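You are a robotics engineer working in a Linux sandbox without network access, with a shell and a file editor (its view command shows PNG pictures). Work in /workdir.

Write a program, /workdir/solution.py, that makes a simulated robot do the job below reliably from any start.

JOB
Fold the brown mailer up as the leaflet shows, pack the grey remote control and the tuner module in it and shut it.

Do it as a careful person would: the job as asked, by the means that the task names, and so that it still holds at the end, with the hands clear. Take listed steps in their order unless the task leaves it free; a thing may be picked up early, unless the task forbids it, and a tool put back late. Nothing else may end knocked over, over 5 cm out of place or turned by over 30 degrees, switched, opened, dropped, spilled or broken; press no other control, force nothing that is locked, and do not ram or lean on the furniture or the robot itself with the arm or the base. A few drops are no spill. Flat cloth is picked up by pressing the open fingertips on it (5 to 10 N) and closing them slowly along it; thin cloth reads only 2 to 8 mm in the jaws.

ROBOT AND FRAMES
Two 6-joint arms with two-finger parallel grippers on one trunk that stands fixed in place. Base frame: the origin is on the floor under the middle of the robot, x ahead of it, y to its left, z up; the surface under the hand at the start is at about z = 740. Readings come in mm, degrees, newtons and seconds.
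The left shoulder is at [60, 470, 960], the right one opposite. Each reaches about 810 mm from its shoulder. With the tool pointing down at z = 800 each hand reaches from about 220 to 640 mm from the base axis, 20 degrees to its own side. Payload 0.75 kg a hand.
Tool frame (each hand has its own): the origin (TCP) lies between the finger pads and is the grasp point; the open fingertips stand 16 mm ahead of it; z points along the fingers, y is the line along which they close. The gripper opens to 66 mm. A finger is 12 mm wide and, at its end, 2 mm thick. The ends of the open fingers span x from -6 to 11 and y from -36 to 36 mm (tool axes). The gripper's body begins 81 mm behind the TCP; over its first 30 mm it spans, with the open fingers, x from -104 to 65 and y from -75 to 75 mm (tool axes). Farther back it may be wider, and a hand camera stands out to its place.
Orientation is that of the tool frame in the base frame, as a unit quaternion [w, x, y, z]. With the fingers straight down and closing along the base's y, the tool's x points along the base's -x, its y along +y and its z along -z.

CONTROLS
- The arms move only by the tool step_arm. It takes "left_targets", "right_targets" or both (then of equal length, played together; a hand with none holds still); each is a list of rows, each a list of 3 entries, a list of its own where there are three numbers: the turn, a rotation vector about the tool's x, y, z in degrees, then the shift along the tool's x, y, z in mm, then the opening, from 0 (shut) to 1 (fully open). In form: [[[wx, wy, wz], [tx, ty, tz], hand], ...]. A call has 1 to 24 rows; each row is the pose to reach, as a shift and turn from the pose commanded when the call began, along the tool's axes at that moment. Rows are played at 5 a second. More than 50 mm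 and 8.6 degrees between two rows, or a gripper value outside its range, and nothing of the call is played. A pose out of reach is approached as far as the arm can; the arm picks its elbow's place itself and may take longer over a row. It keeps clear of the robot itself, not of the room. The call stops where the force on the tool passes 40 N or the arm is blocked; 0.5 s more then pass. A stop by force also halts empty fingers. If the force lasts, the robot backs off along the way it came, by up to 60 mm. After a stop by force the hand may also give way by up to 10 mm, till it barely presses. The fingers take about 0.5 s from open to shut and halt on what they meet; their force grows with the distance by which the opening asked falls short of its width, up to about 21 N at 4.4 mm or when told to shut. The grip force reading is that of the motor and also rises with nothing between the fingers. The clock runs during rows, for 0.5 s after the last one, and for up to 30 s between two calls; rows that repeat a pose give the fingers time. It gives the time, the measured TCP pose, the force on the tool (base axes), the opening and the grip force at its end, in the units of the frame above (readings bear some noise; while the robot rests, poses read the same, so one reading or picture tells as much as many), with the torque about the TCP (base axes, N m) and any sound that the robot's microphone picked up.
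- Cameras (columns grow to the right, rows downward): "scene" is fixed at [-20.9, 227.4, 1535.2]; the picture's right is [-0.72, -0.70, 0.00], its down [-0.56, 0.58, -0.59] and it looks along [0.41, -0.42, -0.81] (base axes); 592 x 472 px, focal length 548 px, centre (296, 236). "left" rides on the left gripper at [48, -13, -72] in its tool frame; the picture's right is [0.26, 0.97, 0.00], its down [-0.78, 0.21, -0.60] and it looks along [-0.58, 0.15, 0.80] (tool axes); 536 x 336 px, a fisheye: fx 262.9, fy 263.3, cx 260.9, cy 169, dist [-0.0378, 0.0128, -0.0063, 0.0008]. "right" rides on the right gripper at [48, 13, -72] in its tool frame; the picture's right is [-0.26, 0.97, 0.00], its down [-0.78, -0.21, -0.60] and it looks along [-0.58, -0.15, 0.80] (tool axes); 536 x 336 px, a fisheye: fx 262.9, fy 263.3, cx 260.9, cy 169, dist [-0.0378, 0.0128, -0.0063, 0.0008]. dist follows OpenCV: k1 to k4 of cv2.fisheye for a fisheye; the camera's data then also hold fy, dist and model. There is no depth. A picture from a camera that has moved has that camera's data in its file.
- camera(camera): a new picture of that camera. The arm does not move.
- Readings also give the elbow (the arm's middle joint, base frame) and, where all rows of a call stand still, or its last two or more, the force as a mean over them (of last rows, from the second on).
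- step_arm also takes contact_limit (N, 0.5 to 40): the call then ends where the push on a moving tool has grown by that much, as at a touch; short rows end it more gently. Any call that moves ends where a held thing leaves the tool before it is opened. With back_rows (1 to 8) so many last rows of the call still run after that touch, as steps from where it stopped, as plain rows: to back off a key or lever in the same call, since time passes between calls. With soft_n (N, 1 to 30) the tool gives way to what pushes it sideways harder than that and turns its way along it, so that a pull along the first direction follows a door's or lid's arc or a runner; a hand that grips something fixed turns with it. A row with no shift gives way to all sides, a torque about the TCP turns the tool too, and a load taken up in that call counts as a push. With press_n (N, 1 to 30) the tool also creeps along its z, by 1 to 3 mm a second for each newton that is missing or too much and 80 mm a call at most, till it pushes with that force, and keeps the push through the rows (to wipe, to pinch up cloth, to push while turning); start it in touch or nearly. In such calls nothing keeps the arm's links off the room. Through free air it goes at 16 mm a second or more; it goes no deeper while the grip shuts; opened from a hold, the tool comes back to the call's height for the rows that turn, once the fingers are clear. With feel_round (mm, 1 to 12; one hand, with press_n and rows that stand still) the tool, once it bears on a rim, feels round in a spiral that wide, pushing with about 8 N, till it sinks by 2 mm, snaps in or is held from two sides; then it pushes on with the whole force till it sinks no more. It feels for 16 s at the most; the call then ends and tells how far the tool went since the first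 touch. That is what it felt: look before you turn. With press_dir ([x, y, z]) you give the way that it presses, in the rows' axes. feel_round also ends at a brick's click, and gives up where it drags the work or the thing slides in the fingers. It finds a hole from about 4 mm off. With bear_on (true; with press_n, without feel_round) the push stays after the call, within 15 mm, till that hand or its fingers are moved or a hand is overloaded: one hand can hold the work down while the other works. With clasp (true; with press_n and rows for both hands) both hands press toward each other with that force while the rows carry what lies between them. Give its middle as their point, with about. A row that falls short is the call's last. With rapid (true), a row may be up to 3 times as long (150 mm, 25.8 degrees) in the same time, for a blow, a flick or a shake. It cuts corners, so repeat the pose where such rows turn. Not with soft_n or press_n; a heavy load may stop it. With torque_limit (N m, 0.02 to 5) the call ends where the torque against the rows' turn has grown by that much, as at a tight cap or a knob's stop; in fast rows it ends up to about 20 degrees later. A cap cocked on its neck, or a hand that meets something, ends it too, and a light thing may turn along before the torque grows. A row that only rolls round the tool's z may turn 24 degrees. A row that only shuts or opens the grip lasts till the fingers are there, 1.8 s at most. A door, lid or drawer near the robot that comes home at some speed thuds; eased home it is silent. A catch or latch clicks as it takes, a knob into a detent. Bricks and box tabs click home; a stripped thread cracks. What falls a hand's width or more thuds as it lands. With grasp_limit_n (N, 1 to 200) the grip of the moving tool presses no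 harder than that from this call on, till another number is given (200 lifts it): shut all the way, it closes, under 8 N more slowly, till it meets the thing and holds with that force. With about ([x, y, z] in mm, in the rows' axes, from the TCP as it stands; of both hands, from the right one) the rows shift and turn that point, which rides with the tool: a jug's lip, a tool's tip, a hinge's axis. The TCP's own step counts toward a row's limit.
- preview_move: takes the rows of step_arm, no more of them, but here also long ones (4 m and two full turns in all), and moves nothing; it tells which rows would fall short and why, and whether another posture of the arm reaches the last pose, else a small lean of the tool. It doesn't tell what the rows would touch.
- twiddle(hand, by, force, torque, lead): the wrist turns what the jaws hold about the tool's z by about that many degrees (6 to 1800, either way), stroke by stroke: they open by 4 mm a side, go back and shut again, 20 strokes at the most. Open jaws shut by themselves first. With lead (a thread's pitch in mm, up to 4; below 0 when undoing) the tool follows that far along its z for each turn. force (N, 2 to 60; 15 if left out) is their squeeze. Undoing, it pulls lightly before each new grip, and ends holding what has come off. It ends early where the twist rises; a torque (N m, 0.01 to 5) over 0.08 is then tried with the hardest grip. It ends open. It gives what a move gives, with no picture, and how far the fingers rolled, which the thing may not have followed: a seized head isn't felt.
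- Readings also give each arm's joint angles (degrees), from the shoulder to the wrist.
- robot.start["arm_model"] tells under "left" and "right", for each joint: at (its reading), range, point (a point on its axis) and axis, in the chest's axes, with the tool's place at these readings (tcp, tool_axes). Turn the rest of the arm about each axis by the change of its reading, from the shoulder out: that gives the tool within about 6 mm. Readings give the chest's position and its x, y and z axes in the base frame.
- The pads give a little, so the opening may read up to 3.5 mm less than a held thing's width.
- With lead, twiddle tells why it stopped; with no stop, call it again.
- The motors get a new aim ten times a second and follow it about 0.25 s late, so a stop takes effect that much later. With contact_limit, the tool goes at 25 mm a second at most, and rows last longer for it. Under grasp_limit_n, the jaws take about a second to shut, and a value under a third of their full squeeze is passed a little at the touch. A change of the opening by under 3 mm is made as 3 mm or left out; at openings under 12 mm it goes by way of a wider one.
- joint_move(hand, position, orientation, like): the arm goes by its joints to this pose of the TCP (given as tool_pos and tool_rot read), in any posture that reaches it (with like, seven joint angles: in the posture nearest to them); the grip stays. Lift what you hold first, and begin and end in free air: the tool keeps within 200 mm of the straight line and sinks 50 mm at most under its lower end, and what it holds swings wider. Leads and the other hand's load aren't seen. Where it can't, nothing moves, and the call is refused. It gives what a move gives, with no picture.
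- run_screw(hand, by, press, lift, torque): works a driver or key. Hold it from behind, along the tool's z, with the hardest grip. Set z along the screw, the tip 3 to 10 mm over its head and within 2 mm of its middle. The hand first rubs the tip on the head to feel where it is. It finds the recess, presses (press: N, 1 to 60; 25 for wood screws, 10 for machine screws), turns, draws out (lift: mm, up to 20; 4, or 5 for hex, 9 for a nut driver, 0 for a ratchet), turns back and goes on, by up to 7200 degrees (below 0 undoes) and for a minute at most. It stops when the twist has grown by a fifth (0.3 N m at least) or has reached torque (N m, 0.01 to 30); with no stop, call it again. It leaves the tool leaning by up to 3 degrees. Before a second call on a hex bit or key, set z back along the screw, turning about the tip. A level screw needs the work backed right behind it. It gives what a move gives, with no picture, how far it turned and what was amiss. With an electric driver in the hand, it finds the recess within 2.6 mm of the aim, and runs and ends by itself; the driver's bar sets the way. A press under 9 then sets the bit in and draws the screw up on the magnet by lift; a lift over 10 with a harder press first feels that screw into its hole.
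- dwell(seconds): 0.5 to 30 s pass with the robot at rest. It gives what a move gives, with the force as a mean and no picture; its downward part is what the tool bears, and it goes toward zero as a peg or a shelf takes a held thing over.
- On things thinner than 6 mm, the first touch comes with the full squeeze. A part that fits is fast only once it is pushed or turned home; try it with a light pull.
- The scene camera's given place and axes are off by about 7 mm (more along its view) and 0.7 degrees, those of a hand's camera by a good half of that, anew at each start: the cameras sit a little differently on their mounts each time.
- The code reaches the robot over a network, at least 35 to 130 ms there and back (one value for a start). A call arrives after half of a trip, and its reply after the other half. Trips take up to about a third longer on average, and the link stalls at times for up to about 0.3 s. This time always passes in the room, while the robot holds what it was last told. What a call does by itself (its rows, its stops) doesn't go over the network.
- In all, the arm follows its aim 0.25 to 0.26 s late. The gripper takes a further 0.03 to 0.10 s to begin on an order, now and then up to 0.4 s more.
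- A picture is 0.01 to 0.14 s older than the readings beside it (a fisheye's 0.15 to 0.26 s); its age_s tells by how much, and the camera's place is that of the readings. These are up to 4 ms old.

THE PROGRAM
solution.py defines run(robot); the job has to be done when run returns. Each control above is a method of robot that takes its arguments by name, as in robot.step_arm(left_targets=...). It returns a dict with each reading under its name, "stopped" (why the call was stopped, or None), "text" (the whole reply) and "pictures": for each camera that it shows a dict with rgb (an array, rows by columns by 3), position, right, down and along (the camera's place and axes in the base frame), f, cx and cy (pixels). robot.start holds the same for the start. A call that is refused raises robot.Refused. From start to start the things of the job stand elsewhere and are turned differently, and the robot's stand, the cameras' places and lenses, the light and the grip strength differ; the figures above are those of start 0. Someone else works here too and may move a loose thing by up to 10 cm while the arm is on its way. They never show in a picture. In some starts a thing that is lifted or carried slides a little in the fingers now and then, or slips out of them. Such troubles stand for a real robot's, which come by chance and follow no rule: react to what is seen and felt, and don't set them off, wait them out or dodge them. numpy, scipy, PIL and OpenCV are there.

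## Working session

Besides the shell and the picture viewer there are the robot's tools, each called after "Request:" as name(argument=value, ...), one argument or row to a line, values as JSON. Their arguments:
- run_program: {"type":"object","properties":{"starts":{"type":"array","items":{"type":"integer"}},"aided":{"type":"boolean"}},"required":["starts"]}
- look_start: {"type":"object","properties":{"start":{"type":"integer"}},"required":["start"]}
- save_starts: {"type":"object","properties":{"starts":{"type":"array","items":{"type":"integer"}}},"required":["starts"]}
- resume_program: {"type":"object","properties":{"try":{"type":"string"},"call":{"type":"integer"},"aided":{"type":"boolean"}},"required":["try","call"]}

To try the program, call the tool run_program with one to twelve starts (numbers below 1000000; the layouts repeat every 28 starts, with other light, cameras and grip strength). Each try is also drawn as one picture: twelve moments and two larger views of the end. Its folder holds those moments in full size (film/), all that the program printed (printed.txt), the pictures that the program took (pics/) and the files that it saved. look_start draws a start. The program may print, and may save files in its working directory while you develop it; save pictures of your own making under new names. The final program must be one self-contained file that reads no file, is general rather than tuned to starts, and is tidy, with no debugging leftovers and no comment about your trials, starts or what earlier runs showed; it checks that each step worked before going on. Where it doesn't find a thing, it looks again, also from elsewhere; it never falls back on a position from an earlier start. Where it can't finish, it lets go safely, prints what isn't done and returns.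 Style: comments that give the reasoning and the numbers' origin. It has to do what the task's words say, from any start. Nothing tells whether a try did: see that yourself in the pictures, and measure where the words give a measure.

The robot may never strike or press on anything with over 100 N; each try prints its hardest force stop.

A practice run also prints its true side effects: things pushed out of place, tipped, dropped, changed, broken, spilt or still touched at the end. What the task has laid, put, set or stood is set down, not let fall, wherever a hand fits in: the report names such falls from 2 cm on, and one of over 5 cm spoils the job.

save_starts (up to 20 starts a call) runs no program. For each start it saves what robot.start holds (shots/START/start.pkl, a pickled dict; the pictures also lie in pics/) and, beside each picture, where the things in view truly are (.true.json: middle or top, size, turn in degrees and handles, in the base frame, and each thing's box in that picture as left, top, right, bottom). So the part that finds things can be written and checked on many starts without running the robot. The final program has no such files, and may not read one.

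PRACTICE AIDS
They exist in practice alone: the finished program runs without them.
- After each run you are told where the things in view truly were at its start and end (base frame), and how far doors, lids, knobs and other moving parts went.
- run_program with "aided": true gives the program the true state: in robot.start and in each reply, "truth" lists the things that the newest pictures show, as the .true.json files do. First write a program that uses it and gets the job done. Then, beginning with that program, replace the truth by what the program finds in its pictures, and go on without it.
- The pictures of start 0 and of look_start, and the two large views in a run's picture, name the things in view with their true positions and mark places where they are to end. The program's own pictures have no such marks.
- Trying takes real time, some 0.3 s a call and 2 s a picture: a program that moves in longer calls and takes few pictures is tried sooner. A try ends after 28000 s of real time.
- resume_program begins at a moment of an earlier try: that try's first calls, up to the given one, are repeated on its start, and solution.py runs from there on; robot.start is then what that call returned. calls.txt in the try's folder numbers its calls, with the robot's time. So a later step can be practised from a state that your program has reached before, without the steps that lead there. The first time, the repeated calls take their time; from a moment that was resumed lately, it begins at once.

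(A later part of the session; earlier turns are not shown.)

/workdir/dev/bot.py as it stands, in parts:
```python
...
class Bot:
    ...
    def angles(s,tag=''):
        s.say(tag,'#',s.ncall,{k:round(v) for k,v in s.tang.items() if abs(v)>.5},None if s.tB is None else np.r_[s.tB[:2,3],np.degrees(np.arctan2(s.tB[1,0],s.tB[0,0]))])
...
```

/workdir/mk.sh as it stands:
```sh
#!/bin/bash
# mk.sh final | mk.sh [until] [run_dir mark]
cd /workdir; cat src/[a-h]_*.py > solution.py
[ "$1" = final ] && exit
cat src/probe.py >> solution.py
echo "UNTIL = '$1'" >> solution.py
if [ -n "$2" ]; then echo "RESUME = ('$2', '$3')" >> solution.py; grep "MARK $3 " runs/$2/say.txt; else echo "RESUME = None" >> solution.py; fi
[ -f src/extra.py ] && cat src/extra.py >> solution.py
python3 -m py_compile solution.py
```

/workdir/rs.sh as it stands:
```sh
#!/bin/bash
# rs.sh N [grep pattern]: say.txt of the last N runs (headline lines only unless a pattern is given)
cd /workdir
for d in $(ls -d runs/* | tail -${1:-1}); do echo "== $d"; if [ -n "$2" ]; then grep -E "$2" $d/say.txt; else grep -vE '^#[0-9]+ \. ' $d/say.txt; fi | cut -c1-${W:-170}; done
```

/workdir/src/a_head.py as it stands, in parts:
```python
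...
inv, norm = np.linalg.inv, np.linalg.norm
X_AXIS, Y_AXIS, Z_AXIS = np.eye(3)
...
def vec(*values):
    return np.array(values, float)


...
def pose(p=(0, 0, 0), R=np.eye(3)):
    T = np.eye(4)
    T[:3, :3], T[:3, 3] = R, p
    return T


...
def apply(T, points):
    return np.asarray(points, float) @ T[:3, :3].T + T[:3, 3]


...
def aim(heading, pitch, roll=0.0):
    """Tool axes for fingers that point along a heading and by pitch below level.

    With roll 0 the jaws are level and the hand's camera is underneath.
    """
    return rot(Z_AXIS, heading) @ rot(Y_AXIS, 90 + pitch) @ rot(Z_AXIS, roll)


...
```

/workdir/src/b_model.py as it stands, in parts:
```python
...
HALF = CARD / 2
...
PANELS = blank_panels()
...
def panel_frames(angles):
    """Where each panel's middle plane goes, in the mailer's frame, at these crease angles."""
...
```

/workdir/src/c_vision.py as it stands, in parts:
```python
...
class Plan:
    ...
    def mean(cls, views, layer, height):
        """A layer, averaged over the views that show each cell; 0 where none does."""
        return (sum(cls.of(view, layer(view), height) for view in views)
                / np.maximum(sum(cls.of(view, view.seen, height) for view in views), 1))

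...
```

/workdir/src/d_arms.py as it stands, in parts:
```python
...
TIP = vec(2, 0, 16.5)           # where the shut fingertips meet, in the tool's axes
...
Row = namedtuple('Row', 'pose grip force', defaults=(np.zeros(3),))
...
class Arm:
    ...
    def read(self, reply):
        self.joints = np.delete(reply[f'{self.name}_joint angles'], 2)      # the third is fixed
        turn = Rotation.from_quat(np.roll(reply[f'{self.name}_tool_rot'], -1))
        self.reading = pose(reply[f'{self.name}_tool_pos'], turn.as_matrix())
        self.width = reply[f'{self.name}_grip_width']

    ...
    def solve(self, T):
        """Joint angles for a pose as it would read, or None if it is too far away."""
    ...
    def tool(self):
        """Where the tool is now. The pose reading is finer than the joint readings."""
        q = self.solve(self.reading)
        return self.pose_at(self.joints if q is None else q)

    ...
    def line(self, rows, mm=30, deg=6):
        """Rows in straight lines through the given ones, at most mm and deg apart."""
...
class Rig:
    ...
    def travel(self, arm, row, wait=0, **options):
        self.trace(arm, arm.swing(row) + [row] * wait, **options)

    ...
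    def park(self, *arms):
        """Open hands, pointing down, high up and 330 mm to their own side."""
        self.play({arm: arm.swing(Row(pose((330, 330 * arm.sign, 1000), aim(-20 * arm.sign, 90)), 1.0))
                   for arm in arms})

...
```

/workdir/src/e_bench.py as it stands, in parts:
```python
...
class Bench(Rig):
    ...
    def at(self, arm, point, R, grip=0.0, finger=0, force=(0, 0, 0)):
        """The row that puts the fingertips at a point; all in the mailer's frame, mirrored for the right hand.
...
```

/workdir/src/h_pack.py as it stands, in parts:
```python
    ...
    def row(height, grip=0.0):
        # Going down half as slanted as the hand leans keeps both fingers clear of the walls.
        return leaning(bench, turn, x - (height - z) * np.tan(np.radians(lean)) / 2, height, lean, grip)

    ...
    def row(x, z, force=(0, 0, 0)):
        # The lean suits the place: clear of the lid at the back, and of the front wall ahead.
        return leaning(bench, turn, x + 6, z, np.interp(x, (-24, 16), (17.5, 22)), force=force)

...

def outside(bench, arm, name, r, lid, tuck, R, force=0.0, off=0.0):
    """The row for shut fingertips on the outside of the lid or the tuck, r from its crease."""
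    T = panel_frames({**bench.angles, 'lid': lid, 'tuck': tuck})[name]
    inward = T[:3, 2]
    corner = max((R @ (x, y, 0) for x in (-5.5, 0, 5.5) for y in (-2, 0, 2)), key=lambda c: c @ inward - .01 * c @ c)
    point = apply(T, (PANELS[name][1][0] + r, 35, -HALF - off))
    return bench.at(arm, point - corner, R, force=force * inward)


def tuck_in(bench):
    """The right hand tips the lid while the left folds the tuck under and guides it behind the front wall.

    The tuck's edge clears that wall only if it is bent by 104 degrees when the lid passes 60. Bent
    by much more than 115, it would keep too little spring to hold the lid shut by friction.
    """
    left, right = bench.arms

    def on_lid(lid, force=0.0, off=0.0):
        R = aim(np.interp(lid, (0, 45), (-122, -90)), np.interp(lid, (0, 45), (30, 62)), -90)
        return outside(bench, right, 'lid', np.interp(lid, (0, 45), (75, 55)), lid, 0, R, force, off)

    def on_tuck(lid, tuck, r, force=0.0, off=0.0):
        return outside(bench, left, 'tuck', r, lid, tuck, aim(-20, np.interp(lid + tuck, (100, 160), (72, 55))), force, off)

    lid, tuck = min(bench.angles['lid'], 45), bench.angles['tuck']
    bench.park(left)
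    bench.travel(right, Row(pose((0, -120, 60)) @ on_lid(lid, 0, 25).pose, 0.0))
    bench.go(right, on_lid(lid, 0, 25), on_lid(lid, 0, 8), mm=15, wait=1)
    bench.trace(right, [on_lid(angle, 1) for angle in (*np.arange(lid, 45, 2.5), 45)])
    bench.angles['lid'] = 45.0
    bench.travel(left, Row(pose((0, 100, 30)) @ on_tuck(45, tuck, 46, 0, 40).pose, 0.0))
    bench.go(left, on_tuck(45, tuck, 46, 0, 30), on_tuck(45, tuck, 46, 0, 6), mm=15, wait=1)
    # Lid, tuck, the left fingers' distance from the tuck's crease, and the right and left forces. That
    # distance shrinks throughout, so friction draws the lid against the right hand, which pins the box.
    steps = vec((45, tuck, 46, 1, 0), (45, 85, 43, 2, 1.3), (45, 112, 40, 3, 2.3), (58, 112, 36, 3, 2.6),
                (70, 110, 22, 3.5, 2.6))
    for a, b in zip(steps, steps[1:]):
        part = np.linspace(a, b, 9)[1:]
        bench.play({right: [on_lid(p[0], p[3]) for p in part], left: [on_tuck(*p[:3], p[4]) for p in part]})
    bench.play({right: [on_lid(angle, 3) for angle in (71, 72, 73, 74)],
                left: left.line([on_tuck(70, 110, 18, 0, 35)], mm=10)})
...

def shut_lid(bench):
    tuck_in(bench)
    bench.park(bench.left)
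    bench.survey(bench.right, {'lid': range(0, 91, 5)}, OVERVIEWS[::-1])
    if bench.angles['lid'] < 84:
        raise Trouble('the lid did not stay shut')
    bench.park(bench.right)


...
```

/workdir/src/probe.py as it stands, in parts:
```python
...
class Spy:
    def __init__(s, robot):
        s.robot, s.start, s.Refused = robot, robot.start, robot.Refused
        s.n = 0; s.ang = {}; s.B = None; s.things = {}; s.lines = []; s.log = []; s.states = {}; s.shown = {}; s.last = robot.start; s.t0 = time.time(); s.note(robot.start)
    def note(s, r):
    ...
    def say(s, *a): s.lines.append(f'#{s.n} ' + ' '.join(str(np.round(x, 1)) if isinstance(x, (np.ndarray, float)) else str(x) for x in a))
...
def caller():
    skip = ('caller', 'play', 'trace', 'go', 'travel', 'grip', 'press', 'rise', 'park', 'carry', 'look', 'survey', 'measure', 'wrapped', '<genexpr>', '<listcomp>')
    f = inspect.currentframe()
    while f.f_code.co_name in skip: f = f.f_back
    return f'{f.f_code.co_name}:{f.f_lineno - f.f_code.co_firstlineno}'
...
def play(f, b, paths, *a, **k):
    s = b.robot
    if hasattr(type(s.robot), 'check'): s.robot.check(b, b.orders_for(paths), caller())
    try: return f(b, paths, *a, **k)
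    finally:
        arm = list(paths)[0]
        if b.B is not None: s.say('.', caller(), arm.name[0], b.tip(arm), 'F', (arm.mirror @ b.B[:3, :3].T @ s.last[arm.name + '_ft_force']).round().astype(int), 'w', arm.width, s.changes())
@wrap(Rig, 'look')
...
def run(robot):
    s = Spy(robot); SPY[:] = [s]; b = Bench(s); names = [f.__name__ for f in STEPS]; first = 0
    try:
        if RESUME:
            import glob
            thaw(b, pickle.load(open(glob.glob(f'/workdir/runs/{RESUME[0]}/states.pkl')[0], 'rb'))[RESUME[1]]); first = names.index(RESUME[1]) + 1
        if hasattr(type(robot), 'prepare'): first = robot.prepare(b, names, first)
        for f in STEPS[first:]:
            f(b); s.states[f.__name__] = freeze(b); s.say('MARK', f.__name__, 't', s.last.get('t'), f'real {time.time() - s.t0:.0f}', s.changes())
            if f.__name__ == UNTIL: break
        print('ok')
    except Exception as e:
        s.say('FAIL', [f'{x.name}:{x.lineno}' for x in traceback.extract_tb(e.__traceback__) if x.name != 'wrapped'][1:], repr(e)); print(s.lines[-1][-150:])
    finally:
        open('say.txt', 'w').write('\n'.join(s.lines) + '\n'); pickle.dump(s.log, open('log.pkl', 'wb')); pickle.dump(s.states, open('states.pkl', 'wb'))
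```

```bash
cd /workdir && cat > lidsim.py <<'E'
import numpy as np
np.set_printoptions(precision=1,suppress=True,linewidth=200)
H=np.array([56.4,62.6]); L=109.6; T=54.8
def dirs(a): return np.stack([-np.sin(a),np.cos(a)],-1),np.stack([-np.cos(a),-np.sin(a)],-1)
def place(lam,tau,r,name):
    d,n=dirs(np.radians(lam))
    if name=='A': return H+r*d,n
    e,m=dirs(np.radians(lam+tau)); return H+L*d+r*e,m
C=np.array([[5.5,.3],[.3,1.8]]); K=np.linalg.inv(C)
def sim(path,N=150,seed=0,steps=2500,lam0=0,tau0=53,sx=2.5,sz=3.5,show=False):
    """path rows: A cmd xy, B cmd xy (with feed-forward already in)"""
    g=np.random.default_rng(seed); rn=lambda s,*sh:np.clip(g.normal(size=(N,*sh)),-2.2,2.2)*s*(np.arange(N)>0).reshape(N,*[1]*len(sh))
    k=2.3*(1+rn(.15))*57.3; mf=.45+rn(.04); mt=.4+rn(.04); W=1.1+rn(.15); e=[rn(np.array([sx,sz]),2) for _ in 'AB']
    xb=np.zeros(N); xa=xb.copy(); ang=[np.full(N,np.radians(lam0)),np.radians(tau0+rn(2))]; pl=[a.copy() for a in ang]
    P=[path[0][i]+e[i] for i in(0,1)]; anc=[np.zeros(N),np.zeros(N)]; cross=np.full(N,np.nan); tmax=np.zeros(N); off=np.zeros(N,bool); wa=np.zeros(N)
    cr=lambda a,b:a[:,0]*b[:,1]-a[:,1]*b[:,0]
    for a,b in zip(path,path[1:]):
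        n_=int(steps*max(np.abs(b-a).max()/25,.15))
        for s in range(n_):
            cmd=a+(b-a)*min(1,(s+1)/n_*1.1); h=H+np.c_[xb,0*xb]; d,n=dirs(ang[0]); c=h+L*d; d2,n2=dirs(ang[0]+ang[1])
            Ft=np.zeros((N,2)); M=[-k*(ang[0]-pl[0]),-k*(ang[1]-pl[1])]; R=[]; NN=[]
            for i,(o,dd,nn,ln) in enumerate(((h,d,n,L),(c,d2,n2,T))):
                v=P[i]-o; r=(v*dd).sum(1); pen=(v*nn).sum(1); on=(r>0)&(r<ln)&(pen<6); Nn=4*np.maximum(pen,0)*on
                anc[i]=np.clip(anc[i],r-mf*Nn/3,r+mf*Nn/3); F=Nn[:,None]*nn+(3*(r-anc[i]))[:,None]*dd
                Ft+=F; M[0]+=cr(P[i]-h,F); R.append(r); NN.append(Nn)
                if i: M[1]+=cr(v,F); off|=(r>ln)&(pen>0)&np.isnan(cross)
                P[i]=P[i]+.12*((cmd[i]+e[i]-P[i])@K-F)
            tip=c+T*d2; low=tip[:,1]<63; cross=np.where(np.isnan(cross)&low,tip[:,0]-xb+53.6,cross)
            Nn=4*np.maximum(-53.6+xb-tip[:,0],0)*(low&(cross>0)); wa=np.clip(wa,tip[:,1]-.45*Nn/3,tip[:,1]+.45*Nn/3); F=np.c_[Nn,3*(wa-tip[:,1])]
            M[0]+=cr(tip-h,F); M[1]+=cr(tip-c,F)
            lim=mt*np.maximum(W-Ft[:,1],0)/3; xa=np.clip(xa,xb-lim,xb+lim); xb=xb+.08*(Ft[:,0]+3*(xa-xb))
            ang[0]=ang[0]+.08*M[0]/125**2; ang[1]=ang[1]+.08*M[1]/50**2
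            for i in(0,1): pl[i]=np.maximum(pl[i],.58*(ang[i]-.2094))
            tmax=np.maximum(tmax,np.degrees(ang[1]))
        if show:
            q=lambda x:'%5.0f[%4.0f %4.0f]'%(x[0],*np.percentile(x,(3,97)))
            print('lid',q(np.degrees(ang[0])),'tuck',q(np.degrees(ang[1])),'x',q(xb),'rB',q(R[1]),'N %.1f %.1f'%(NN[0][0],NN[1][0]))
    return dict(cross=cross,tmax=tmax,xb=xb,off=off,lam=np.degrees(ang[0]))
def build(rows,sub=3):
    """rows: lid, tuck, rA, offA, NA, rB, offB, NB, tB"""
    rows=np.array(rows,float); out=[]
    for p in np.concatenate([rows[:1]]+[np.linspace(a,b,sub+1)[1:] for a,b in zip(rows,rows[1:])]):
        A,n=place(p[0],0,p[2],'A'); B,m=place(p[0],p[1],p[5],'B'); d,_=dirs(np.radians(p[0]+p[1]))
        out.append([A-p[3]*n+C@(p[4]*n),B-p[6]*m+C@(p[7]*m-p[8]*d)])
    return np.array(out)
def report(o):
    c=o['cross']; print('in %.2f'%np.mean(c>0),'cross',np.nanpercentile(c,(3,50,97)),'none',np.isnan(c).sum(),'tmax',np.percentile(o['tmax'],(3,50,97)),'xb',np.percentile(o['xb'],(3,50,97)),'lam',np.percentile(o['lam'],(3,50,97)),'off',o['off'].sum())
if __name__=='__main__':
    rows=[(0,53,70,25,0,44,8,0,0),(0,53,70,25,0,44,0,0,0),(10,68,70,15,0,43,0,.8,.3),(20,85,65,0,0,42,0,1.7,.4),(32,98,60,0,1.5,41,0,2.3,.8),(45,110,55,0,3,39,0,2.9,1.1),(58,112,55,0,3.5,36,0,3.2,1.2),(70,110,55,0,4,22,0,3.2,1.2)]
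    report(sim(build(rows,1),show=True))
E
time python3 lidsim.py
```

```text
lid     0[   0    2] tuck    53[  50   57] x     0[  -0    0] rB    44[  37   48] N 0.0 0.0
lid    11[   8   14] tuck    67[  62   70] x     0[   0    0] rB    42[  35   48] N 0.0 0.7
lid    20[  18   26] tuck    84[  77   87] x     0[   0    1] rB    42[  35   47] N 0.0 1.7
lid    33[  30   41] tuck    96[  84   99] x     0[   0   11] rB    41[  30   43] N 1.6 2.3
lid    47[  43   58] tuck   105[  77  110] x     2[   1   17] rB    37[  19   41] N 3.2 3.0
lid    61[  57   74] tuck    99[  58  113] x     7[   1   26] rB    31[   4   37] N 3.2 3.1
lid    74[  69   82] tuck    78[  51  103] x     8[   3   26] rB    14[ -11   24] N 2.5 2.9
in 0.17 cross [-35.  -11.2   7.2] none 0 tmax [ 86.6  99.6 113.5] xb [ 2.9  9.9 26.2] lam [69.2 75.8 82. ] off 0
real	0m2.301s
user	0m2.370s
sys	0m0.020s
```

```bash
cd /workdir && python3 - <<'E'
s=open('lidsim.py').read()
s=s.replace("def sim(path,N=150,seed=0,","def sim(path,N=150,seed=0,M_=1,")
s=s.replace("rn=lambda s,*sh:np.clip(g.normal(size=(N,*sh)),-2.2,2.2)*s*(np.arange(N)>0).reshape(N,*[1]*len(sh))",
 "n0=N; N*=M_; rn=lambda s,*sh:np.concatenate([np.clip(g.normal(size=(n0,*sh)),-2.2,2.2)*s*(np.arange(n0)>0).reshape(n0,*[1]*len(sh))]*M_)")
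s=s.replace("n_=int(steps*max(np.abs(b-a).max()/25,.15))","n_=steps//2")
open('lidsim.py','w').write(s)
E
cat > lidopt.py <<'E'
from lidsim import *
import sys,pickle,time
rows=[(0,53,70,25,0,46,8,0,0),(10,68,70,15,0,46,0,.8,.3),(20,90,60,4,0,46,0,1.7,.2),(28,110,50,0,1.,46,0,2.6,0),(42,114,45,0,2,46,0,2.9,0.3),(56,114,45,0,3,42,0,3.2,.8),(70,112,45,0,4,26,0,3.4,1.)]
P0=build(rows,1); mean=P0[1:].ravel(); sig=np.full(mean.size,3.); g=np.random.default_rng(int(sys.argv[1])); M,n=32,32
def cost(o):
    c=np.nan_to_num(o['cross'],nan=-5); sp=lambda x:np.log1p(np.exp(np.clip(x,-30,30)))
    return np.minimum(sp((3-c)/2),6)+.02*np.maximum(-c,0)+np.minimum(sp((o['tmax']-121)/3),4)*.5+.3*sp((abs(o['xb'])-14)/4)+.5*sp((69-o['lam'])/2)+3*o['off']
t0=time.time(); it=0
while time.time()-t0<520:
    Z=g.normal(size=(M//2,mean.size)); Z=np.r_[Z,-Z]; X=mean+sig*Z
    paths=np.concatenate([np.broadcast_to(P0[:1],(M,1,2,2)),X.reshape(M,-1,2,2)],1)
    c=cost(sim(np.repeat(paths,n,0).transpose(1,2,0,3),n,it+1000*int(sys.argv[1]),M)).reshape(M,n).mean(1); o=np.argsort(c)[:10]; w=np.log(10.5)-np.log(np.arange(1,11)); w/=w.sum()
    mean=mean+sig*(w@Z[o]); sig=np.clip(sig*np.exp(.1*(w@Z[o]**2-1)),1.2,4); it+=1
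    if it%25==0: print(it,c.mean().round(2),c.min().round(2),flush=True)
P=np.concatenate([P0[:1],mean.reshape(-1,2,2)]); pickle.dump(P,open(f'/tmp/P{sys.argv[1]}.pkl','wb')); print(P.reshape(-1,4).round().tolist()); report(sim(P,300,show=True))
E
(python3 lidopt.py 1 > /tmp/o1.txt &) ; python3 lidopt.py 2 > /tmp/o2.txt; sleep 8; cat /tmp/o1.txt /tmp/o2.txt
```

```text
25 0.41 0.24
50 0.24 0.18
75 0.27 0.22
100 0.18 0.16
125 0.21 0.16
150 0.22 0.16
175 0.28 0.15
[[81.0, 133.0, 24.0, 206.0], [97.0, 161.0, -13.0, 173.0], [50.0, 110.0, -22.0, 168.0], [30.0, 75.0, -22.0, 119.0], [26.0, 76.0, -24.0, 107.0], [18.0, 60.0, -30.0, 45.0], [8.0, 18.0, -49.0, 63.0]]
lid    12[  10   15] tuck    72[  68   75] x     0[  -0    0] rB    47[  41   53] N 0.0 0.8
lid    17[  14   20] tuck    70[  67   73] x     0[   0    0] rB    47[  41   53] N 0.0 0.8
lid    32[  27   38] tuck   104[  99  109] x    -0[  -0    1] rB    47[  40   52] N 3.7 2.4
lid    39[  33   45] tuck   109[ 103  114] x    -0[  -0    1] rB    47[  40   53] N 3.2 2.6
lid    76[  69   81] tuck   111[ 103  118] x    -0[  -0    1] rB    47[  41   53] N 4.2 2.5
lid   124[ 113  129] tuck    65[  59   72] x     0[  -0    1] rB   -63[ -70  -43] N 4.4 0.0
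in 0.99 cross [ 4.7 11.1 16.8] none 2 tmax [109.4 116.  121.9] xb [-0.5  0.3  0.7] lam [113.4 122.8 128.7] off 4
25 0.36 0.22
50 1.04 0.19
75 0.2 0.15
100 0.39 0.19
125 0.17 0.14
150 0.37 0.2
175 0.21 0.16
[[81.0, 133.0, 24.0, 206.0], [49.0, 131.0, -11.0, 176.0], [53.0, 90.0, -18.0, 163.0], [29.0, 81.0, -15.0, 122.0], [27.0, 80.0, -25.0, 113.0], [8.0, 62.0, -31.0, 53.0], [-4.0, 27.0, -46.0, 66.0]]
lid    11[   9   14] tuck    70[  67   73] x     0[  -0    0] rB    47[  41   54] N 0.0 0.8
lid    16[  13   20] tuck    77[  73   80] x     0[   0    0] rB    47[  41   53] N 0.0 1.2
lid    28[  23   34] tuck   109[ 104  115] x    -0[  -0    0] rB    47[  40   53] N 3.1 2.6
lid    36[  31   42] tuck   105[ 100  110] x    -0[  -0    0] rB    47[  40   52] N 2.9 2.3
lid    71[  65   78] tuck   112[ 104  119] x    -0[  -1    0] rB    47[  40   52] N 4.9 2.5
lid   116[ 108  120] tuck    66[  60   72] x     0[  -1    0] rB   -51[ -60  -38] N 3.3 0.0
in 0.99 cross [ 3.5  9.5 15.4] none 2 tmax [107.6 114.2 120.3] xb [-1.3  0.   0.3] lam [108.4 115.2 120.1] off 2
```

```bash
cd /workdir && python3 - <<'E'
s=open('lidsim.py').read()
s=s.replace("off=np.zeros(N,bool);","off=np.zeros(N,bool); gapB=np.full(N,99.); FF=[0,0];")
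s=s.replace("R.append(r); NN.append(Nn)","R.append(r); NN.append(Nn); FF[i]=(Nn[0],3*(r-anc[i])[0],F[0])")
s=s.replace("            tip=c+T*d2;","            gapB=np.minimum(gapB,P[1][:,1]+np.maximum(P[1][:,0]-xb+55,0)*.6-66)\n            tip=c+T*d2;")
s=s.replace("'N %.1f %.1f'%(NN[0][0],NN[1][0]))","'rA',q(R[0]),'A %.1f %.1f B %.1f %.1f'%(*FF[0][:2],*FF[1][:2]))")
s=s.replace("return dict(cross=cross,","return dict(gap=gapB,cross=cross,")
s=s.replace("'off',o['off'].sum())","'off',o['off'].sum(),'gap',np.percentile(o['gap'],(3,50)))")
open('lidsim.py','w').write(s)
s=open('lidopt.py').read()
s=s.replace("P0=build(rows,1);","P0=np.array([[75,120,24,206],[62,118,-12,175],[50,100,-20,160],[30,78,-19,121],[24,72,-26,102],[12,66,-30,72],[0,60,-38,66]],float).reshape(-1,2,2); P0[0]=build(rows,1)[0]; P0[0,0]=(75,120);")
s=s.replace("+.5*sp((69-o['lam'])/2)+3*o['off']","+.5*sp((69-o['lam'])/2)+.3*sp((o['lam']-86)/2)+.3*sp(-o['gap']/2)+4*o['off']").replace("(0,53,70,25,0,46,8,0,0)","(0,53,70,25,0,44,8,0,0)").replace("<520","<400").replace("(o['tmax']-121)","(o['tmax']-119)")
open('lidopt.py','w').write(s)
E
(python3 lidopt.py 1 > /tmp/o1.txt &) ; python3 lidopt.py 2 > /tmp/o2.txt; sleep 8; tail -n 9 /tmp/o1.txt /tmp/o2.txt
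```

```text
==> /tmp/o1.txt <==
125 0.49 0.34
[[75.0, 120.0, 26.0, 205.0], [78.0, 137.0, -20.0, 162.0], [49.0, 89.0, -23.0, 171.0], [24.0, 72.0, -18.0, 113.0], [41.0, 69.0, -25.0, 112.0], [-1.0, 80.0, -26.0, 70.0], [-12.0, 59.0, -28.0, 79.0]]
lid    17[  14   20] tuck    77[  73   80] x     0[   0    0] rB    44[  38   51] rA    65[  57   72] A 0.0 0.0 B 1.1 -0.1
lid    19[  16   22] tuck    63[  60   66] x     0[  -0    0] rB    44[  38   51] rA    28[  21   34] A 0.0 0.0 B 0.5 -0.1
lid    36[  32   42] tuck   110[ 103  116] x    -0[  -0    0] rB    44[  37   48] rA    23[  17   29] A 5.0 -1.8 B 2.8 -0.7
lid    38[  34   44] tuck   105[  98  110] x     0[   0    1] rB    44[  37   48] rA    14[   8   20] A 2.3 -1.0 B 2.5 -0.1
lid    63[  58   69] tuck   115[ 105  122] x     0[  -1    8] rB    44[  37   48] rA    49[  39   61] A 2.7 1.2 B 2.9 -0.3
lid    77[  72   83] tuck    99[  95  110] x     0[  -1    9] rB    12[   3   17] rA    49[  39   62] A 7.0 1.9 B 3.9 -1.8
in 0.99 cross [ 2.6  9.6 16.4] none 0 tmax [107.7 114.9 122.1] xb [-0.9  0.2  8.8] lam [72.3 78.  83.3] off 0 gap [1.5 9.9]

==> /tmp/o2.txt <==
125 0.34 0.26
[[75.0, 120.0, 26.0, 205.0], [60.0, 93.0, -16.0, 165.0], [55.0, 94.0, -21.0, 174.0], [29.0, 84.0, -24.0, 125.0], [19.0, 81.0, -23.0, 106.0], [12.0, 66.0, -28.0, 68.0], [-1.0, 44.0, -29.0, 76.0]]
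lid    15[  12   18] tuck    77[  73   80] x     0[   0    0] rB    44[  38   50] rA    29[  22   35] A 0.0 0.0 B 1.1 -0.2
lid    18[  15   21] tuck    62[  59   65] x    -0[  -0    0] rB    44[  38   51] rA    30[  24   36] A 0.0 0.0 B 0.4 -0.0
lid    32[  27   37] tuck    98[  94  103] x     0[  -0    0] rB    44[  38   50] rA    30[  23   36] A 2.4 -0.1 B 2.3 -0.7
lid    41[  36   47] tuck   109[ 103  115] x    -0[  -0    0] rB    44[  38   49] rA    30[  23   36] A 3.3 0.7 B 2.7 -0.6
lid    64[  58   70] tuck   114[ 106  121] x    -0[  -0    0] rB    44[  38   49] rA    30[  23   36] A 5.1 0.7 B 2.8 -0.6
lid    79[  73   83] tuck    98[  95  114] x    -0[  -1    0] rB    12[   3   23] rA    30[  24   36] A 11.7 2.0 B 3.9 -1.7
in 0.99 cross [ 2.5  9.2 16.1] none 0 tmax [107.5 114.3 121.1] xb [-0.6 -0.1  0.2] lam [73.  78.2 83. ] off 0 gap [0.2 7.8]
```

```bash
cd /workdir && cat > /tmp/t1.py <<'E'
import sys; sys.path.insert(0,'/workdir')
from lidsim import *
def mk(rA=32,rB=44,t=.25,top=113,lam=62,NA=(2.5,3.6,5,9)):
    rows=[(0,53,rA,25,0,rB,8,0,0),(0,53,rA,25,0,rB,0,0,0),(10,70,rA,25,0,rB,0,.9,.2),(20,85,rA,15,0,rB,0,1.7,.3),(20,85,rA,0,.7,rB,0,1.7,.4),(32,100,rA,0,NA[0],rB,0,2.4,2.4*t),(44,top-3,rA,0,NA[1],rB,0,2.8,2.8*t),(lam,top,rA,0,NA[2],rB,0,2.9,2.9*t),(73,top-5,rA,0,NA[3],22,0,3.3,1.2)]
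    return build(rows,1)
report(sim(mk(),300,show=True))
for kw in(dict(rA=40,NA=(2,3,4.2,7.5)),dict(NA=(3.5,4.8,6.5,10)),dict(NA=(2,3,4,8)),dict(t=0),dict(rB=41),dict(top=116)):
    print(kw,end=' '); report(sim(mk(**kw),300))
print('big err',end=' '); report(sim(mk(),300,sx=3.5,sz=5))
E
python3 /tmp/t1.py
```

```text
lid     0[   0    2] tuck    53[  50   57] x     0[  -0    0] rB    44[  37   50] rA    32[  25   38] A 0.0 0.0 B 0.0 0.0
lid    10[   8   14] tuck    69[  66   73] x     0[   0    0] rB    43[  37   50] rA    32[  25   39] A 0.0 0.0 B 0.8 -0.3
lid    20[  17   25] tuck    84[  80   87] x     0[   0    0] rB    43[  37   50] rA    32[  25   39] A 0.0 0.0 B 1.6 -0.4
lid    21[  18   27] tuck    83[  77   86] x     0[  -0    3] rB    43[  36   49] rA    32[  26   39] A 0.6 -0.2 B 1.6 -0.7
lid    33[  28   39] tuck    99[  92  103] x     0[  -0    3] rB    43[  36   48] rA    33[  26   39] A 2.3 -0.1 B 2.4 -0.8
lid    44[  39   51] tuck   109[ 100  115] x     0[  -0    3] rB    43[  36   48] rA    33[  26   39] A 3.4 -0.0 B 2.8 -0.6
lid    62[  56   69] tuck   112[ 102  119] x     0[  -0    4] rB    43[  36   48] rA    33[  26   39] A 4.5 0.1 B 2.8 -0.7
lid    71[  67   78] tuck   102[  77  112] x     0[  -0    3] rB    25[  11   32] rA    32[  26   39] A 8.4 -0.1 B 3.3 -1.5
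in 0.93 cross [-2.2  7.1 14.2] none 0 tmax [103.7 112.2 119.1] xb [-0.1  0.3  3.5] lam [67.1 71.4 77.7] off 0 gap [ 2.6 10.3]
{'rA': 40, 'NA': (2, 3, 4.2, 7.5)} in 0.90 cross [-4.1  6.6 13.7] none 0 tmax [102.1 111.6 118.6] xb [0.1 0.4 7.7] lam [69.2 72.9 80.3] off 0 gap [1.6 9.8]
{'NA': (3.5, 4.8, 6.5, 10)} in 0.92 cross [-2.6  6.8 13.9] none 0 tmax [101.8 111.6 119. ] xb [-0.3  0.2  3.1] lam [69.1 73.4 82.9] off 0 gap [1.9 9.7]
{'NA': (2, 3, 4, 8)} in 0.92 cross [-3.6  7.  14.1] none 0 tmax [103.  112.3 119. ] xb [-0.   0.3  6.8] lam [65.5 69.5 75.9] off 0 gap [ 2.5 10.7]
{'t': 0} in 0.92 cross [-2.7  6.5 13.6] none 0 tmax [102.4 111.4 118.5] xb [-0.1  0.3  3.7] lam [67.2 71.4 78.5] off 0 gap [1.  9.3]
{'rB': 41} in 0.88 cross [-4.7  5.8 13.6] none 0 tmax [101.8 110.9 118.4] xb [-0.1  0.3  3.8] lam [67.3 71.4 78.5] off 0 gap [ 3.  10.7]
{'top': 116} in 0.97 cross [ 0.2  9.5 16.7] none 0 tmax [105.9 114.7 121.7] xb [-0.   0.3  3.6] lam [66.5 70.7 76.3] off 0 gap [ 3.6 11.3]
big err in 0.84 cross [-5.9  6.1 15.2] none 2 tmax [ 97.6 111.2 120.2] xb [-0.7  0.3  8.4] lam [65.5 71.6 82.9] off 2 gap [-1.5 10.2]
```

```bash
cd /workdir && python3 - <<'E'
s=open('src/h_pack.py').read()
a=s.index('def outside'); b=s.index('def shut_lid')
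s=s[:a]+'''def outside(bench, arm, name, r, lid, tuck, R, force=0.0, off=0.0):
    """The row for shut fingertips on the outside of the lid or the tuck, r from its crease."""
    T = panel_frames({'back': 90, 'lid': lid, 'tuck': tuck})[name]
    inward = T[:3, 2]
    corner = max((R @ (x, y, 0) for x in (-5.5, 0, 5.5) for y in (-2, 0, 2)), key=lambda c: c @ inward - .01 * c @ c)
    point = apply(T, (PANELS[name][1][0] + r, 0, -HALF - off))
    # On the tuck, friction carries a quarter as much again toward the crease.
    return bench.at(arm, point - corner, R, force=force * (inward - .25 * (name == 'tuck') * T[:3, 0]))


def tuck_in(bench):
    """Fold the tuck under and tip the lid, till the tuck is behind the front wall; then press the lid home.

    The tuck's edge clears that wall only if it is bent by 104 degrees when the lid passes 60. Bent
    by much more than 120, it would keep too little spring to hold the lid shut by friction. The left
    fingertips stay on one spot of the tuck and so set both angles. The right ones press on the lid
    near its crease: that keeps the left ones from slipping, and the light box from sliding away.
    """
    left, right = bench.arms
    trims = dict.fromkeys(bench.arms, np.zeros(3))

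    def on_lid(lid, force=0.0, off=0.0):
        R = aim(np.interp(lid, (20, 50), (-112, -90)), np.interp(lid, (20, 50), (36, 62)), -90)
        return outside(bench, right, 'lid', 32, lid, 0, R, force, off)

    def on_tuck(lid, tuck, force=0.0, off=0.0, r=44):
        R = aim(-20, np.interp(lid + tuck, (53, 100, 165), (95, 75, 55)))
        return outside(bench, left, 'tuck', r, lid, tuck, R, force, off)

    def play(paths, trimmed=None):
        """The arms yield by up to 6 mm a newton here, so what one falls short is added to its next rows."""
        bench.play({arm: [row._replace(pose=pose(trims[arm]) @ row.pose) for row in rows] for arm, rows in paths.items()})
        if trimmed:
            trims[trimmed] = trims[trimmed] + .7 * (apply(paths[trimmed][-1].pose, TIP) - apply(trimmed.tool(), TIP))

    # Lid, tuck, and the left and right forces that these angles take.
    steps = vec((0, 53, 0, 0), (10, 70, .9, 0), (20, 85, 1.7, .7), (32, 101, 2.4, 2.5), (44, 112, 2.8, 3.6),
                (53, 115, 2.9, 4.3), (62, 116, 2.9, 5))
    bench.park(right)
    bench.travel(left, Row(pose((0, 100, 10)) @ on_tuck(0, 53, 0, 30).pose, 0.0))
    for off in (16, 7):
        play({left: left.line([on_tuck(0, 53, 0, off)], mm=12)}, left)
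    for a, b in zip(steps, steps[1:]):
        if a[0] == 20:
            bench.travel(right, Row(pose((0, -140, 70)) @ on_lid(20, 0, 20).pose, 0.0))
            play({right: right.line([on_lid(20, 0, 20)], mm=15)}, right)
            play({right: [on_lid(20, 0, off) for off in (16, 12, 8, 4, 0)] + [on_lid(20, a[3])]})
        part = np.linspace(a, b, 7)[1:]
        play({left: [on_tuck(*p[:3]) for p in part], **({right: [on_lid(p[0], p[3]) for p in part]} if a[0] >= 20 else {})}, left)
    # The left fingertips now stand just over the front wall, and the tuck slides down behind them.
    play({left: [on_tuck(62 + 11 * k, 116 - 6 * k, 3.2, r=44 - 22 * k) for k in np.linspace(0, 1, 7)[1:]],
          right: [on_lid(62 + 11 * k, 5 + 4 * k) for k in np.linspace(0, 1, 7)[1:]]})
    play({left: [on_tuck(73, 107, force, off, 20) for force, off in ((2, 0), (1, 0), (0, 5), (0, 15), (0, 25), (0, 35))],
          right: [on_lid(lid, 9) for lid in (74, 75, 76, 78, 80, 82)]})
    play({right: [on_lid(90, force) for force in (9, 11, 13, 13, 13, 8, 4, 0)]})
    bench.play({arm: arm.line([Row(pose(90 * Z_AXIS) @ arm.row.pose, 0.0)]) for arm in bench.arms})
    bench.angles.update(lid=90.0, tuck=90.0)


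'''+s[b:]
open('src/h_pack.py','w').write(s)
s=open('src/probe.py').read()
s=s.replace("""        arm = list(paths)[0]
        if b.B is not None: s.say('.', caller(), arm.name[0], b.tip(arm), 'F',""","""        for arm in paths:
            q = arm.solve(arm.reading); o = arm.order
            if q is not None: s.moves.append((s.n, arm.name, caller(), o.joints, o.lead, arm.solve(o.command), q, o.row.force))
        for arm in list(paths)[:2 if 'tuck_in' in caller() else 1]:
          if b.B is not None: s.say('.', caller(), arm.name[0], b.tip(arm), 'e', (b.tip(arm) - arm.mirror @ apply(inv(b.B) @ arm.row.pose, TIP)).round().astype(int), 'F',""")
s=s.replace("s.n = 0; s.ang","s.moves = []; s.n = 0; s.ang").replace("pickle.dump(s.log,","pickle.dump(s.moves, open('moves.pkl', 'wb')); pickle.dump(s.log,")
open('src/probe.py','w').write(s)
E
./mk.sh shut_lid 078_start25 crease_left; for y in 0 -40; do python3 dry2.py shut_lid 360 $y 0; done
```

```text
#439 MARK crease_left t 902.9 real 425 
['shut_lid:1601', 'tuck_in:1582', 'play:1572', 'play:1672', 'orders_for:642', 'next_order:598'] Trouble('the left hand cannot reach [404.  32. 975.]')
3 calls 5.6 s
['shut_lid:1601', 'tuck_in:1582', 'play:1572', 'play:1672', 'orders_for:642', 'next_order:598'] Trouble('the left hand cannot reach [408.  48. 987.]')
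3 calls 6.0 s
```

```bash
cd /workdir && sed -i 's/np.interp(lid + tuck, (53, 100, 165), (95, 75, 55))/np.interp(lid + tuck, (100, 165), (70, 55))/' src/h_pack.py; ./mk.sh shut_lid 078_start25 crease_left; for y in 0 -40; do python3 dry2.py shut_lid 360 $y 0; done
```

```text
#439 MARK crease_left t 902.9 real 425 
   tuck_in:35 ['shut_lid'] rbody lid:-3 rbody tuck:-5 rbody rwin:-5
   tuck_in:36 ['shut_lid'] rbody lid:-5 rbody tuck:-5 rbody rwin:-5
   tuck_in:38 ['shut_lid'] rbody lid:-5 rbody tuck:-5 rbody rwin:-5
   tuck_in:38 ['shut_lid'] rbody lid:-5 rbody tuck:-5 rbody rwin:-5
   tuck_in:38 ['shut_lid'] rbody lid:-5 rbody tuck:-5 rbody rwin:-5
   tuck_in:38 ['shut_lid'] rbody lid:-5 rbody tuck:-5 rbody rwin:-4
   tuck_in:40 ['shut_lid'] rbody lid:-4 rbody tuck:-5 rbody rwin:-5
   tuck_in:42 ['shut_lid'] rbody lid:-5 rbody tuck:-5 rbody rwin:-5
   tuck_in:44 ['shut_lid'] rbody lid:-4 rbody tuck:-5 rbody rwin:-5
   tuck_in:45 ['shut_lid'] rbody tuck:-5 rbody rwin:-1
ok
21 calls 42.2 s
   tuck_in:35 ['shut_lid'] rbody lid:-3 rbody tuck:-5 rbody rwin:-5
   tuck_in:36 ['shut_lid'] rbody lid:-5 rbody tuck:-5 rbody rwin:-5
   tuck_in:38 ['shut_lid'] rbody lid:-5 rbody tuck:-5 rbody rwin:-5
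   tuck_in:38 ['shut_lid'] rbody lid:-5 rbody tuck:-5 rbody rwin:-5
   tuck_in:38 ['shut_lid'] rbody lid:-5 rbody tuck:-5 rbody rwin:-5
   tuck_in:38 ['shut_lid'] rbody lid:-5 rbody tuck:-5 rbody rwin:-4
   tuck_in:40 ['shut_lid'] rbody lid:-4 rbody tuck:-5 rbody rwin:-5
   tuck_in:42 ['shut_lid'] rbody lid:-5 rbody tuck:-5 rbody rwin:-5
   tuck_in:44 ['shut_lid'] rbody lid:-4 rbody tuck:-5 rbody rwin:-5
   tuck_in:45 ['shut_lid'] rbody lid:-4 rbody tuck:-5 rbody rwin:-4
ok
21 calls 42.8 s
```

```bash
cd /workdir && python3 - <<'E'
s=open('src/h_pack.py').read()
s=s.replace("""if a[0] >= 20 else {})}, left)
""","""if a[0] >= 20 else {})}, left)
        bench.angles.update(lid=b[0], tuck=b[1])
""")
open('src/h_pack.py','w').write(s)
E
./mk.sh shut_lid 078_start25 crease_left; python3 dry2.py shut_lid 360 0 0
```

```text
#439 MARK crease_left t 902.9 real 425 
   tuck_in:36 ['shut_lid'] rbody lid:-4 rbody tuck:-4 rbody rwin:-5
   tuck_in:38 ['shut_lid'] rbody lid:-5 rbody tuck:-5 rbody rwin:-5
   tuck_in:38 ['shut_lid'] rbody lid:-3 rbody tuck:-3
ok
21 calls 42.2 s
```

Request:
resume_program(
  try="078_start25",
  call=439,
  aided=true,
)

```text
start 25: the program ran to its end; ended at 945 s after 21 calls; force stops 0; side effects: none; picture: runs/084_start25/film.png
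truly, at the start (base frame, mm): brown mailer middle [335.0, -102.0, 741.0], turned -50.0 degrees; grey remote control middle [503.0, -306.0, 749.0], turned 152.0 degrees; brown mailer inside top [338.0, -99.0, 743.0], turned -50.0 degrees; tuner module middle [361.0, 227.0, 748.0], turned 34.0 degrees; brown mailer left back ear middle [328.0, 41.0, 741.0], turned to 0.0 degrees (shut 90.0, open 0.0); brown mailer left lid wing middle [402.0, 89.0, 741.0], turned to 0.0 degrees (shut 90.0, open 0.0); brown mailer back wall middle [402.0, -46.0, 741.0], turned to -0.0 degrees (shut 90.0, open 0.0); brown mailer left outer wall middle [256.0, -6.0, 741.0], turned to -0.0 degrees (shut 90.0, open 0.0); brown mailer lid middle [468.0, 8.0, 741.0], turned to -0.0 degrees (shut 90.0, open 0.0); brown mailer left wall top middle [234.0, 20.0, 741.0], turned to 0.0 degrees (shut 90.0, open 0.0); brown mailer right front ear middle [342.0, -245.0, 741.0], turned to -0.0 degrees (shut 90.0, open 0.0); brown mailer left inner wall middle [213.0, 46.0, 741.0], turned to 0.0 degrees (shut 90.0, open 0.0); brown mailer right inner wall middle [456.0, -249.0, 741.0], turned to 0.0 degrees (shut 90.0, open 0.0); brown mailer right wall top middle [435.0, -223.0, 741.0], turned to 0.0 degrees (shut 90.0, open 0.0); brown mailer right outer wall middle [414.0, -197.0, 741.0], turned to -0.0 degrees (shut 90.0, open 0.0); brown mailer tuck flap middle [531.0, 60.0, 741.0], turned to -0.0 degrees (shut 90.0, open 0.0)
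truly, at the end (base frame, mm): brown mailer middle [364.0, -2.0, 741.0], turned -90.0 degrees; brown mailer inside top [368.0, -2.0, 743.0], turned -90.0 degrees; tuner module middle [331.0, 2.0, 751.0], turned -1.0 degrees; lens brush middle [325.0, 377.0, 789.0], turned -90.0 degrees; air blower middle [400.0, 377.0, 796.0], turned -90.0 degrees; swab tube middle [475.0, 377.0, 785.0], turned -90.0 degrees; screen cleaner middle [550.0, 377.0, 792.0], turned -90.0 degrees; brown mailer right wall top middle [364.0, -92.0, 802.0], turned to 92.3 degrees (shut 90.0, open 0.0); brown mailer left wall top middle [363.0, 88.0, 802.0], turned to 93.7 degrees (shut 90.0, open 0.0); brown mailer right lid wing middle [362.0, -83.0, 786.0], turned to 92.0 degrees (shut 90.0, open 0.0); brown mailer right outer wall middle [364.0, -95.0, 772.0], turned to 89.6 degrees (shut 90.0, open 0.0); brown mailer left lid wing middle [360.0, 79.0, 786.0], turned to 93.6 degrees (shut 90.0, open 0.0); brown mailer left outer wall middle [363.0, 92.0, 772.0], turned to 89.6 degrees (shut 90.0, open 0.0); brown mailer right front ear middle [333.0, -92.0, 771.0], turned to 89.5 degrees (shut 90.0, open 0.0); brown mailer right inner wall middle [364.0, -88.0, 772.0], turned to 87.0 degrees (shut 90.0, open 0.0); brown mailer left inner wall middle [363.0, 85.0, 772.0], turned to 85.6 degrees (shut 90.0, open 0.0)
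truly, parts that move: brown mailer left back ear turns from 90 (shut) to 0 (open) degrees: 0 at the start, 0 to 0 on the way, 0 at the end; brown mailer left lid wing turns from 90 (shut) to 0 (open) degrees: 0 at the start, 0 to 93.7 on the way, 93.6 at the end; brown mailer back wall turns from 90 (shut) to 0 (open) degrees: -0 at the start, -0 to 91.3 on the way, 91.3 at the end; brown mailer left outer wall turns from 90 (shut) to 0 (open) degrees: -0 at the start, -0 to 89.6 on the way, 89.6 at the end; brown mailer lid turns from 90 (shut) to 0 (open) degrees: -0 at the start, -1.2 to 82.3 on the way, 82.3 at the end; brown mailer left wall top turns from 90 (shut) to 0 (open) degrees: 0 at the start, 0 to 93.7 on the way, 93.7 at the end; brown mailer right front ear turns from 90 (shut) to 0 (open) degrees: -0 at the start, -0 to 89.5 on the way, 89.5 at the end; brown mailer left inner wall turns from 90 (shut) to 0 (open) degrees: 0 at the start, 0 to 85.6 on the way, 85.6 at the end
ok
```

```bash
cd /workdir && W=140 ./rs.sh 1 .
```

```text
== runs/084_start25
#440 . tuck_in:28 r [-33.6 330.4 243.9] e [2 1 0] F [ 7 -4  2] w 65.7 back=90 tuck=52 lbear=90 lout=90 ltop=94 linn=86 lwin=94 rfear=90 rout
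#441 . tuck_in:29 l [ 44.5  98.9 232.6] e [-2 -1 -3] F [-6  7 -2] w 0.0 
#442 . tuck_in:31 l [ 34.5   0.4 211.5] e [-3  0 -3] F [-7 11 -3] w 0.0 
#443 . tuck_in:31 l [ 32.5  -1.1 207. ] e [-1 -1 -2] F [  5 -12   2] w 0.0 
#444 . tuck_in:38 l [  1.8   1.  179.2] e [ 1  0 -4] F [  6 -13   2] w 0.0 lid=12 tuck=68
#445 . tuck_in:38 l [-12.6  -0.  158.6] e [ 7  4 -3] F [ 5 -9  2] w 0.0 lid=19 tuck=87
#446 . tuck_in:34 r [ 69.2 137.9 167.7] e [ 0  1 -4] F [-7  3  1] w 0.0 
#447 . tuck_in:35 r [68.2 -2.  96.5] e [-2  1 -5] F [-9  7  2] w 0.0 
#448 . tuck_in:36 r [54.5 -1.4 88.3] e [  2   3 -10] F [ 6 -4 -3] w 0.0 
#449 . tuck_in:38 l [-40.3  -1.  126.8] e [5 2 0] F [ 0 -8  2] w 0.0 lid=38 tuck=96
#449 . tuck_in:38 r [43.8 -2.  88.1] e [-3  1 -7] F [11 -7 -2] w 0.0 
#450 . tuck_in:38 l [-41.7  -1.5 103.1] e [7 1 3] F [-2 -2  4] w 0.0 lid=43 tuck=115
#450 . tuck_in:38 r [43.   0.6 85.4] e [ 1  3 -6] F [6 1 1] w 0.0 
#451 . tuck_in:38 l [-41.1   1.5  84.3] e [12  3  4] F [-2 -2  3] w 0.0 lid=46 tuck=123
#451 . tuck_in:38 r [42.7  2.9 83.6] e [ 4  6 -4] F [11 -5  4] w 0.0 
#452 . tuck_in:38 l [-46.1   1.1  66.3] e [12  4  2] F [-2 -3  3] w 0.0 lid=60 tuck=121
#452 . tuck_in:38 r [38.4  3.  78.5] e [ 3  6 -5] F [ 7 -4  7] w 0.0 
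#453 . tuck_in:41 l [-58.8  -0.8  65. ] e [ 6  3 -2] F [-1 -8 -6] w 0.0 lid=79 tuck=108 B[365  -2   0]
#453 . tuck_in:41 r [33.2  3.6 69.7] e [ 0  6 -8] F [ 3  1 11] w 0.0 
#454 . tuck_in:43 l [-102.    -3.9   65.7] e [-1  0 -3] F [ 3 -9 -4] w 0.0 lid=82 tuck=97
#454 . tuck_in:43 r [32.7  3.5 68.2] e [ 1  6 -5] F [ 4 -1 19] w 0.0 
#455 . tuck_in:45 r [27.9 -0.8 69.3] e [2 2 1] F [ 3 -3  1] w 0.0 
#456 . tuck_in:46 l [-103.4   -3.4  154.1] e [-2  0 -5] F [ 0 -1 -6] w 0.0 
#456 . tuck_in:46 r [ 26.1   0.6 148.3] e [  0   3 -10] F [ 0  0 -4] w 0.0 
#457 . shut_lid:2 l [-33.4 331.7 242.8] e [-2  0 -1] F [ 5 -3  1] w 65.7 
#458 . shut_lid:3 r [-39.5 152.4 186.9] e [ 1  2 -3] F [ 7 -7 -1] w 65.7 
#459 SURVEY shut_lid:3 r True n248 s1.00 e0.13 B [359.  -2.   0.] off [-5.4 -0.5  0.3] lid=85/82 tuck=90/97
#460 . shut_lid:6 r [-30.4 329.1 245. ] e [2 1 1] F [ 6 -2  0] w 65.7 
#460 MARK shut_lid t 944.8 real 17 
```

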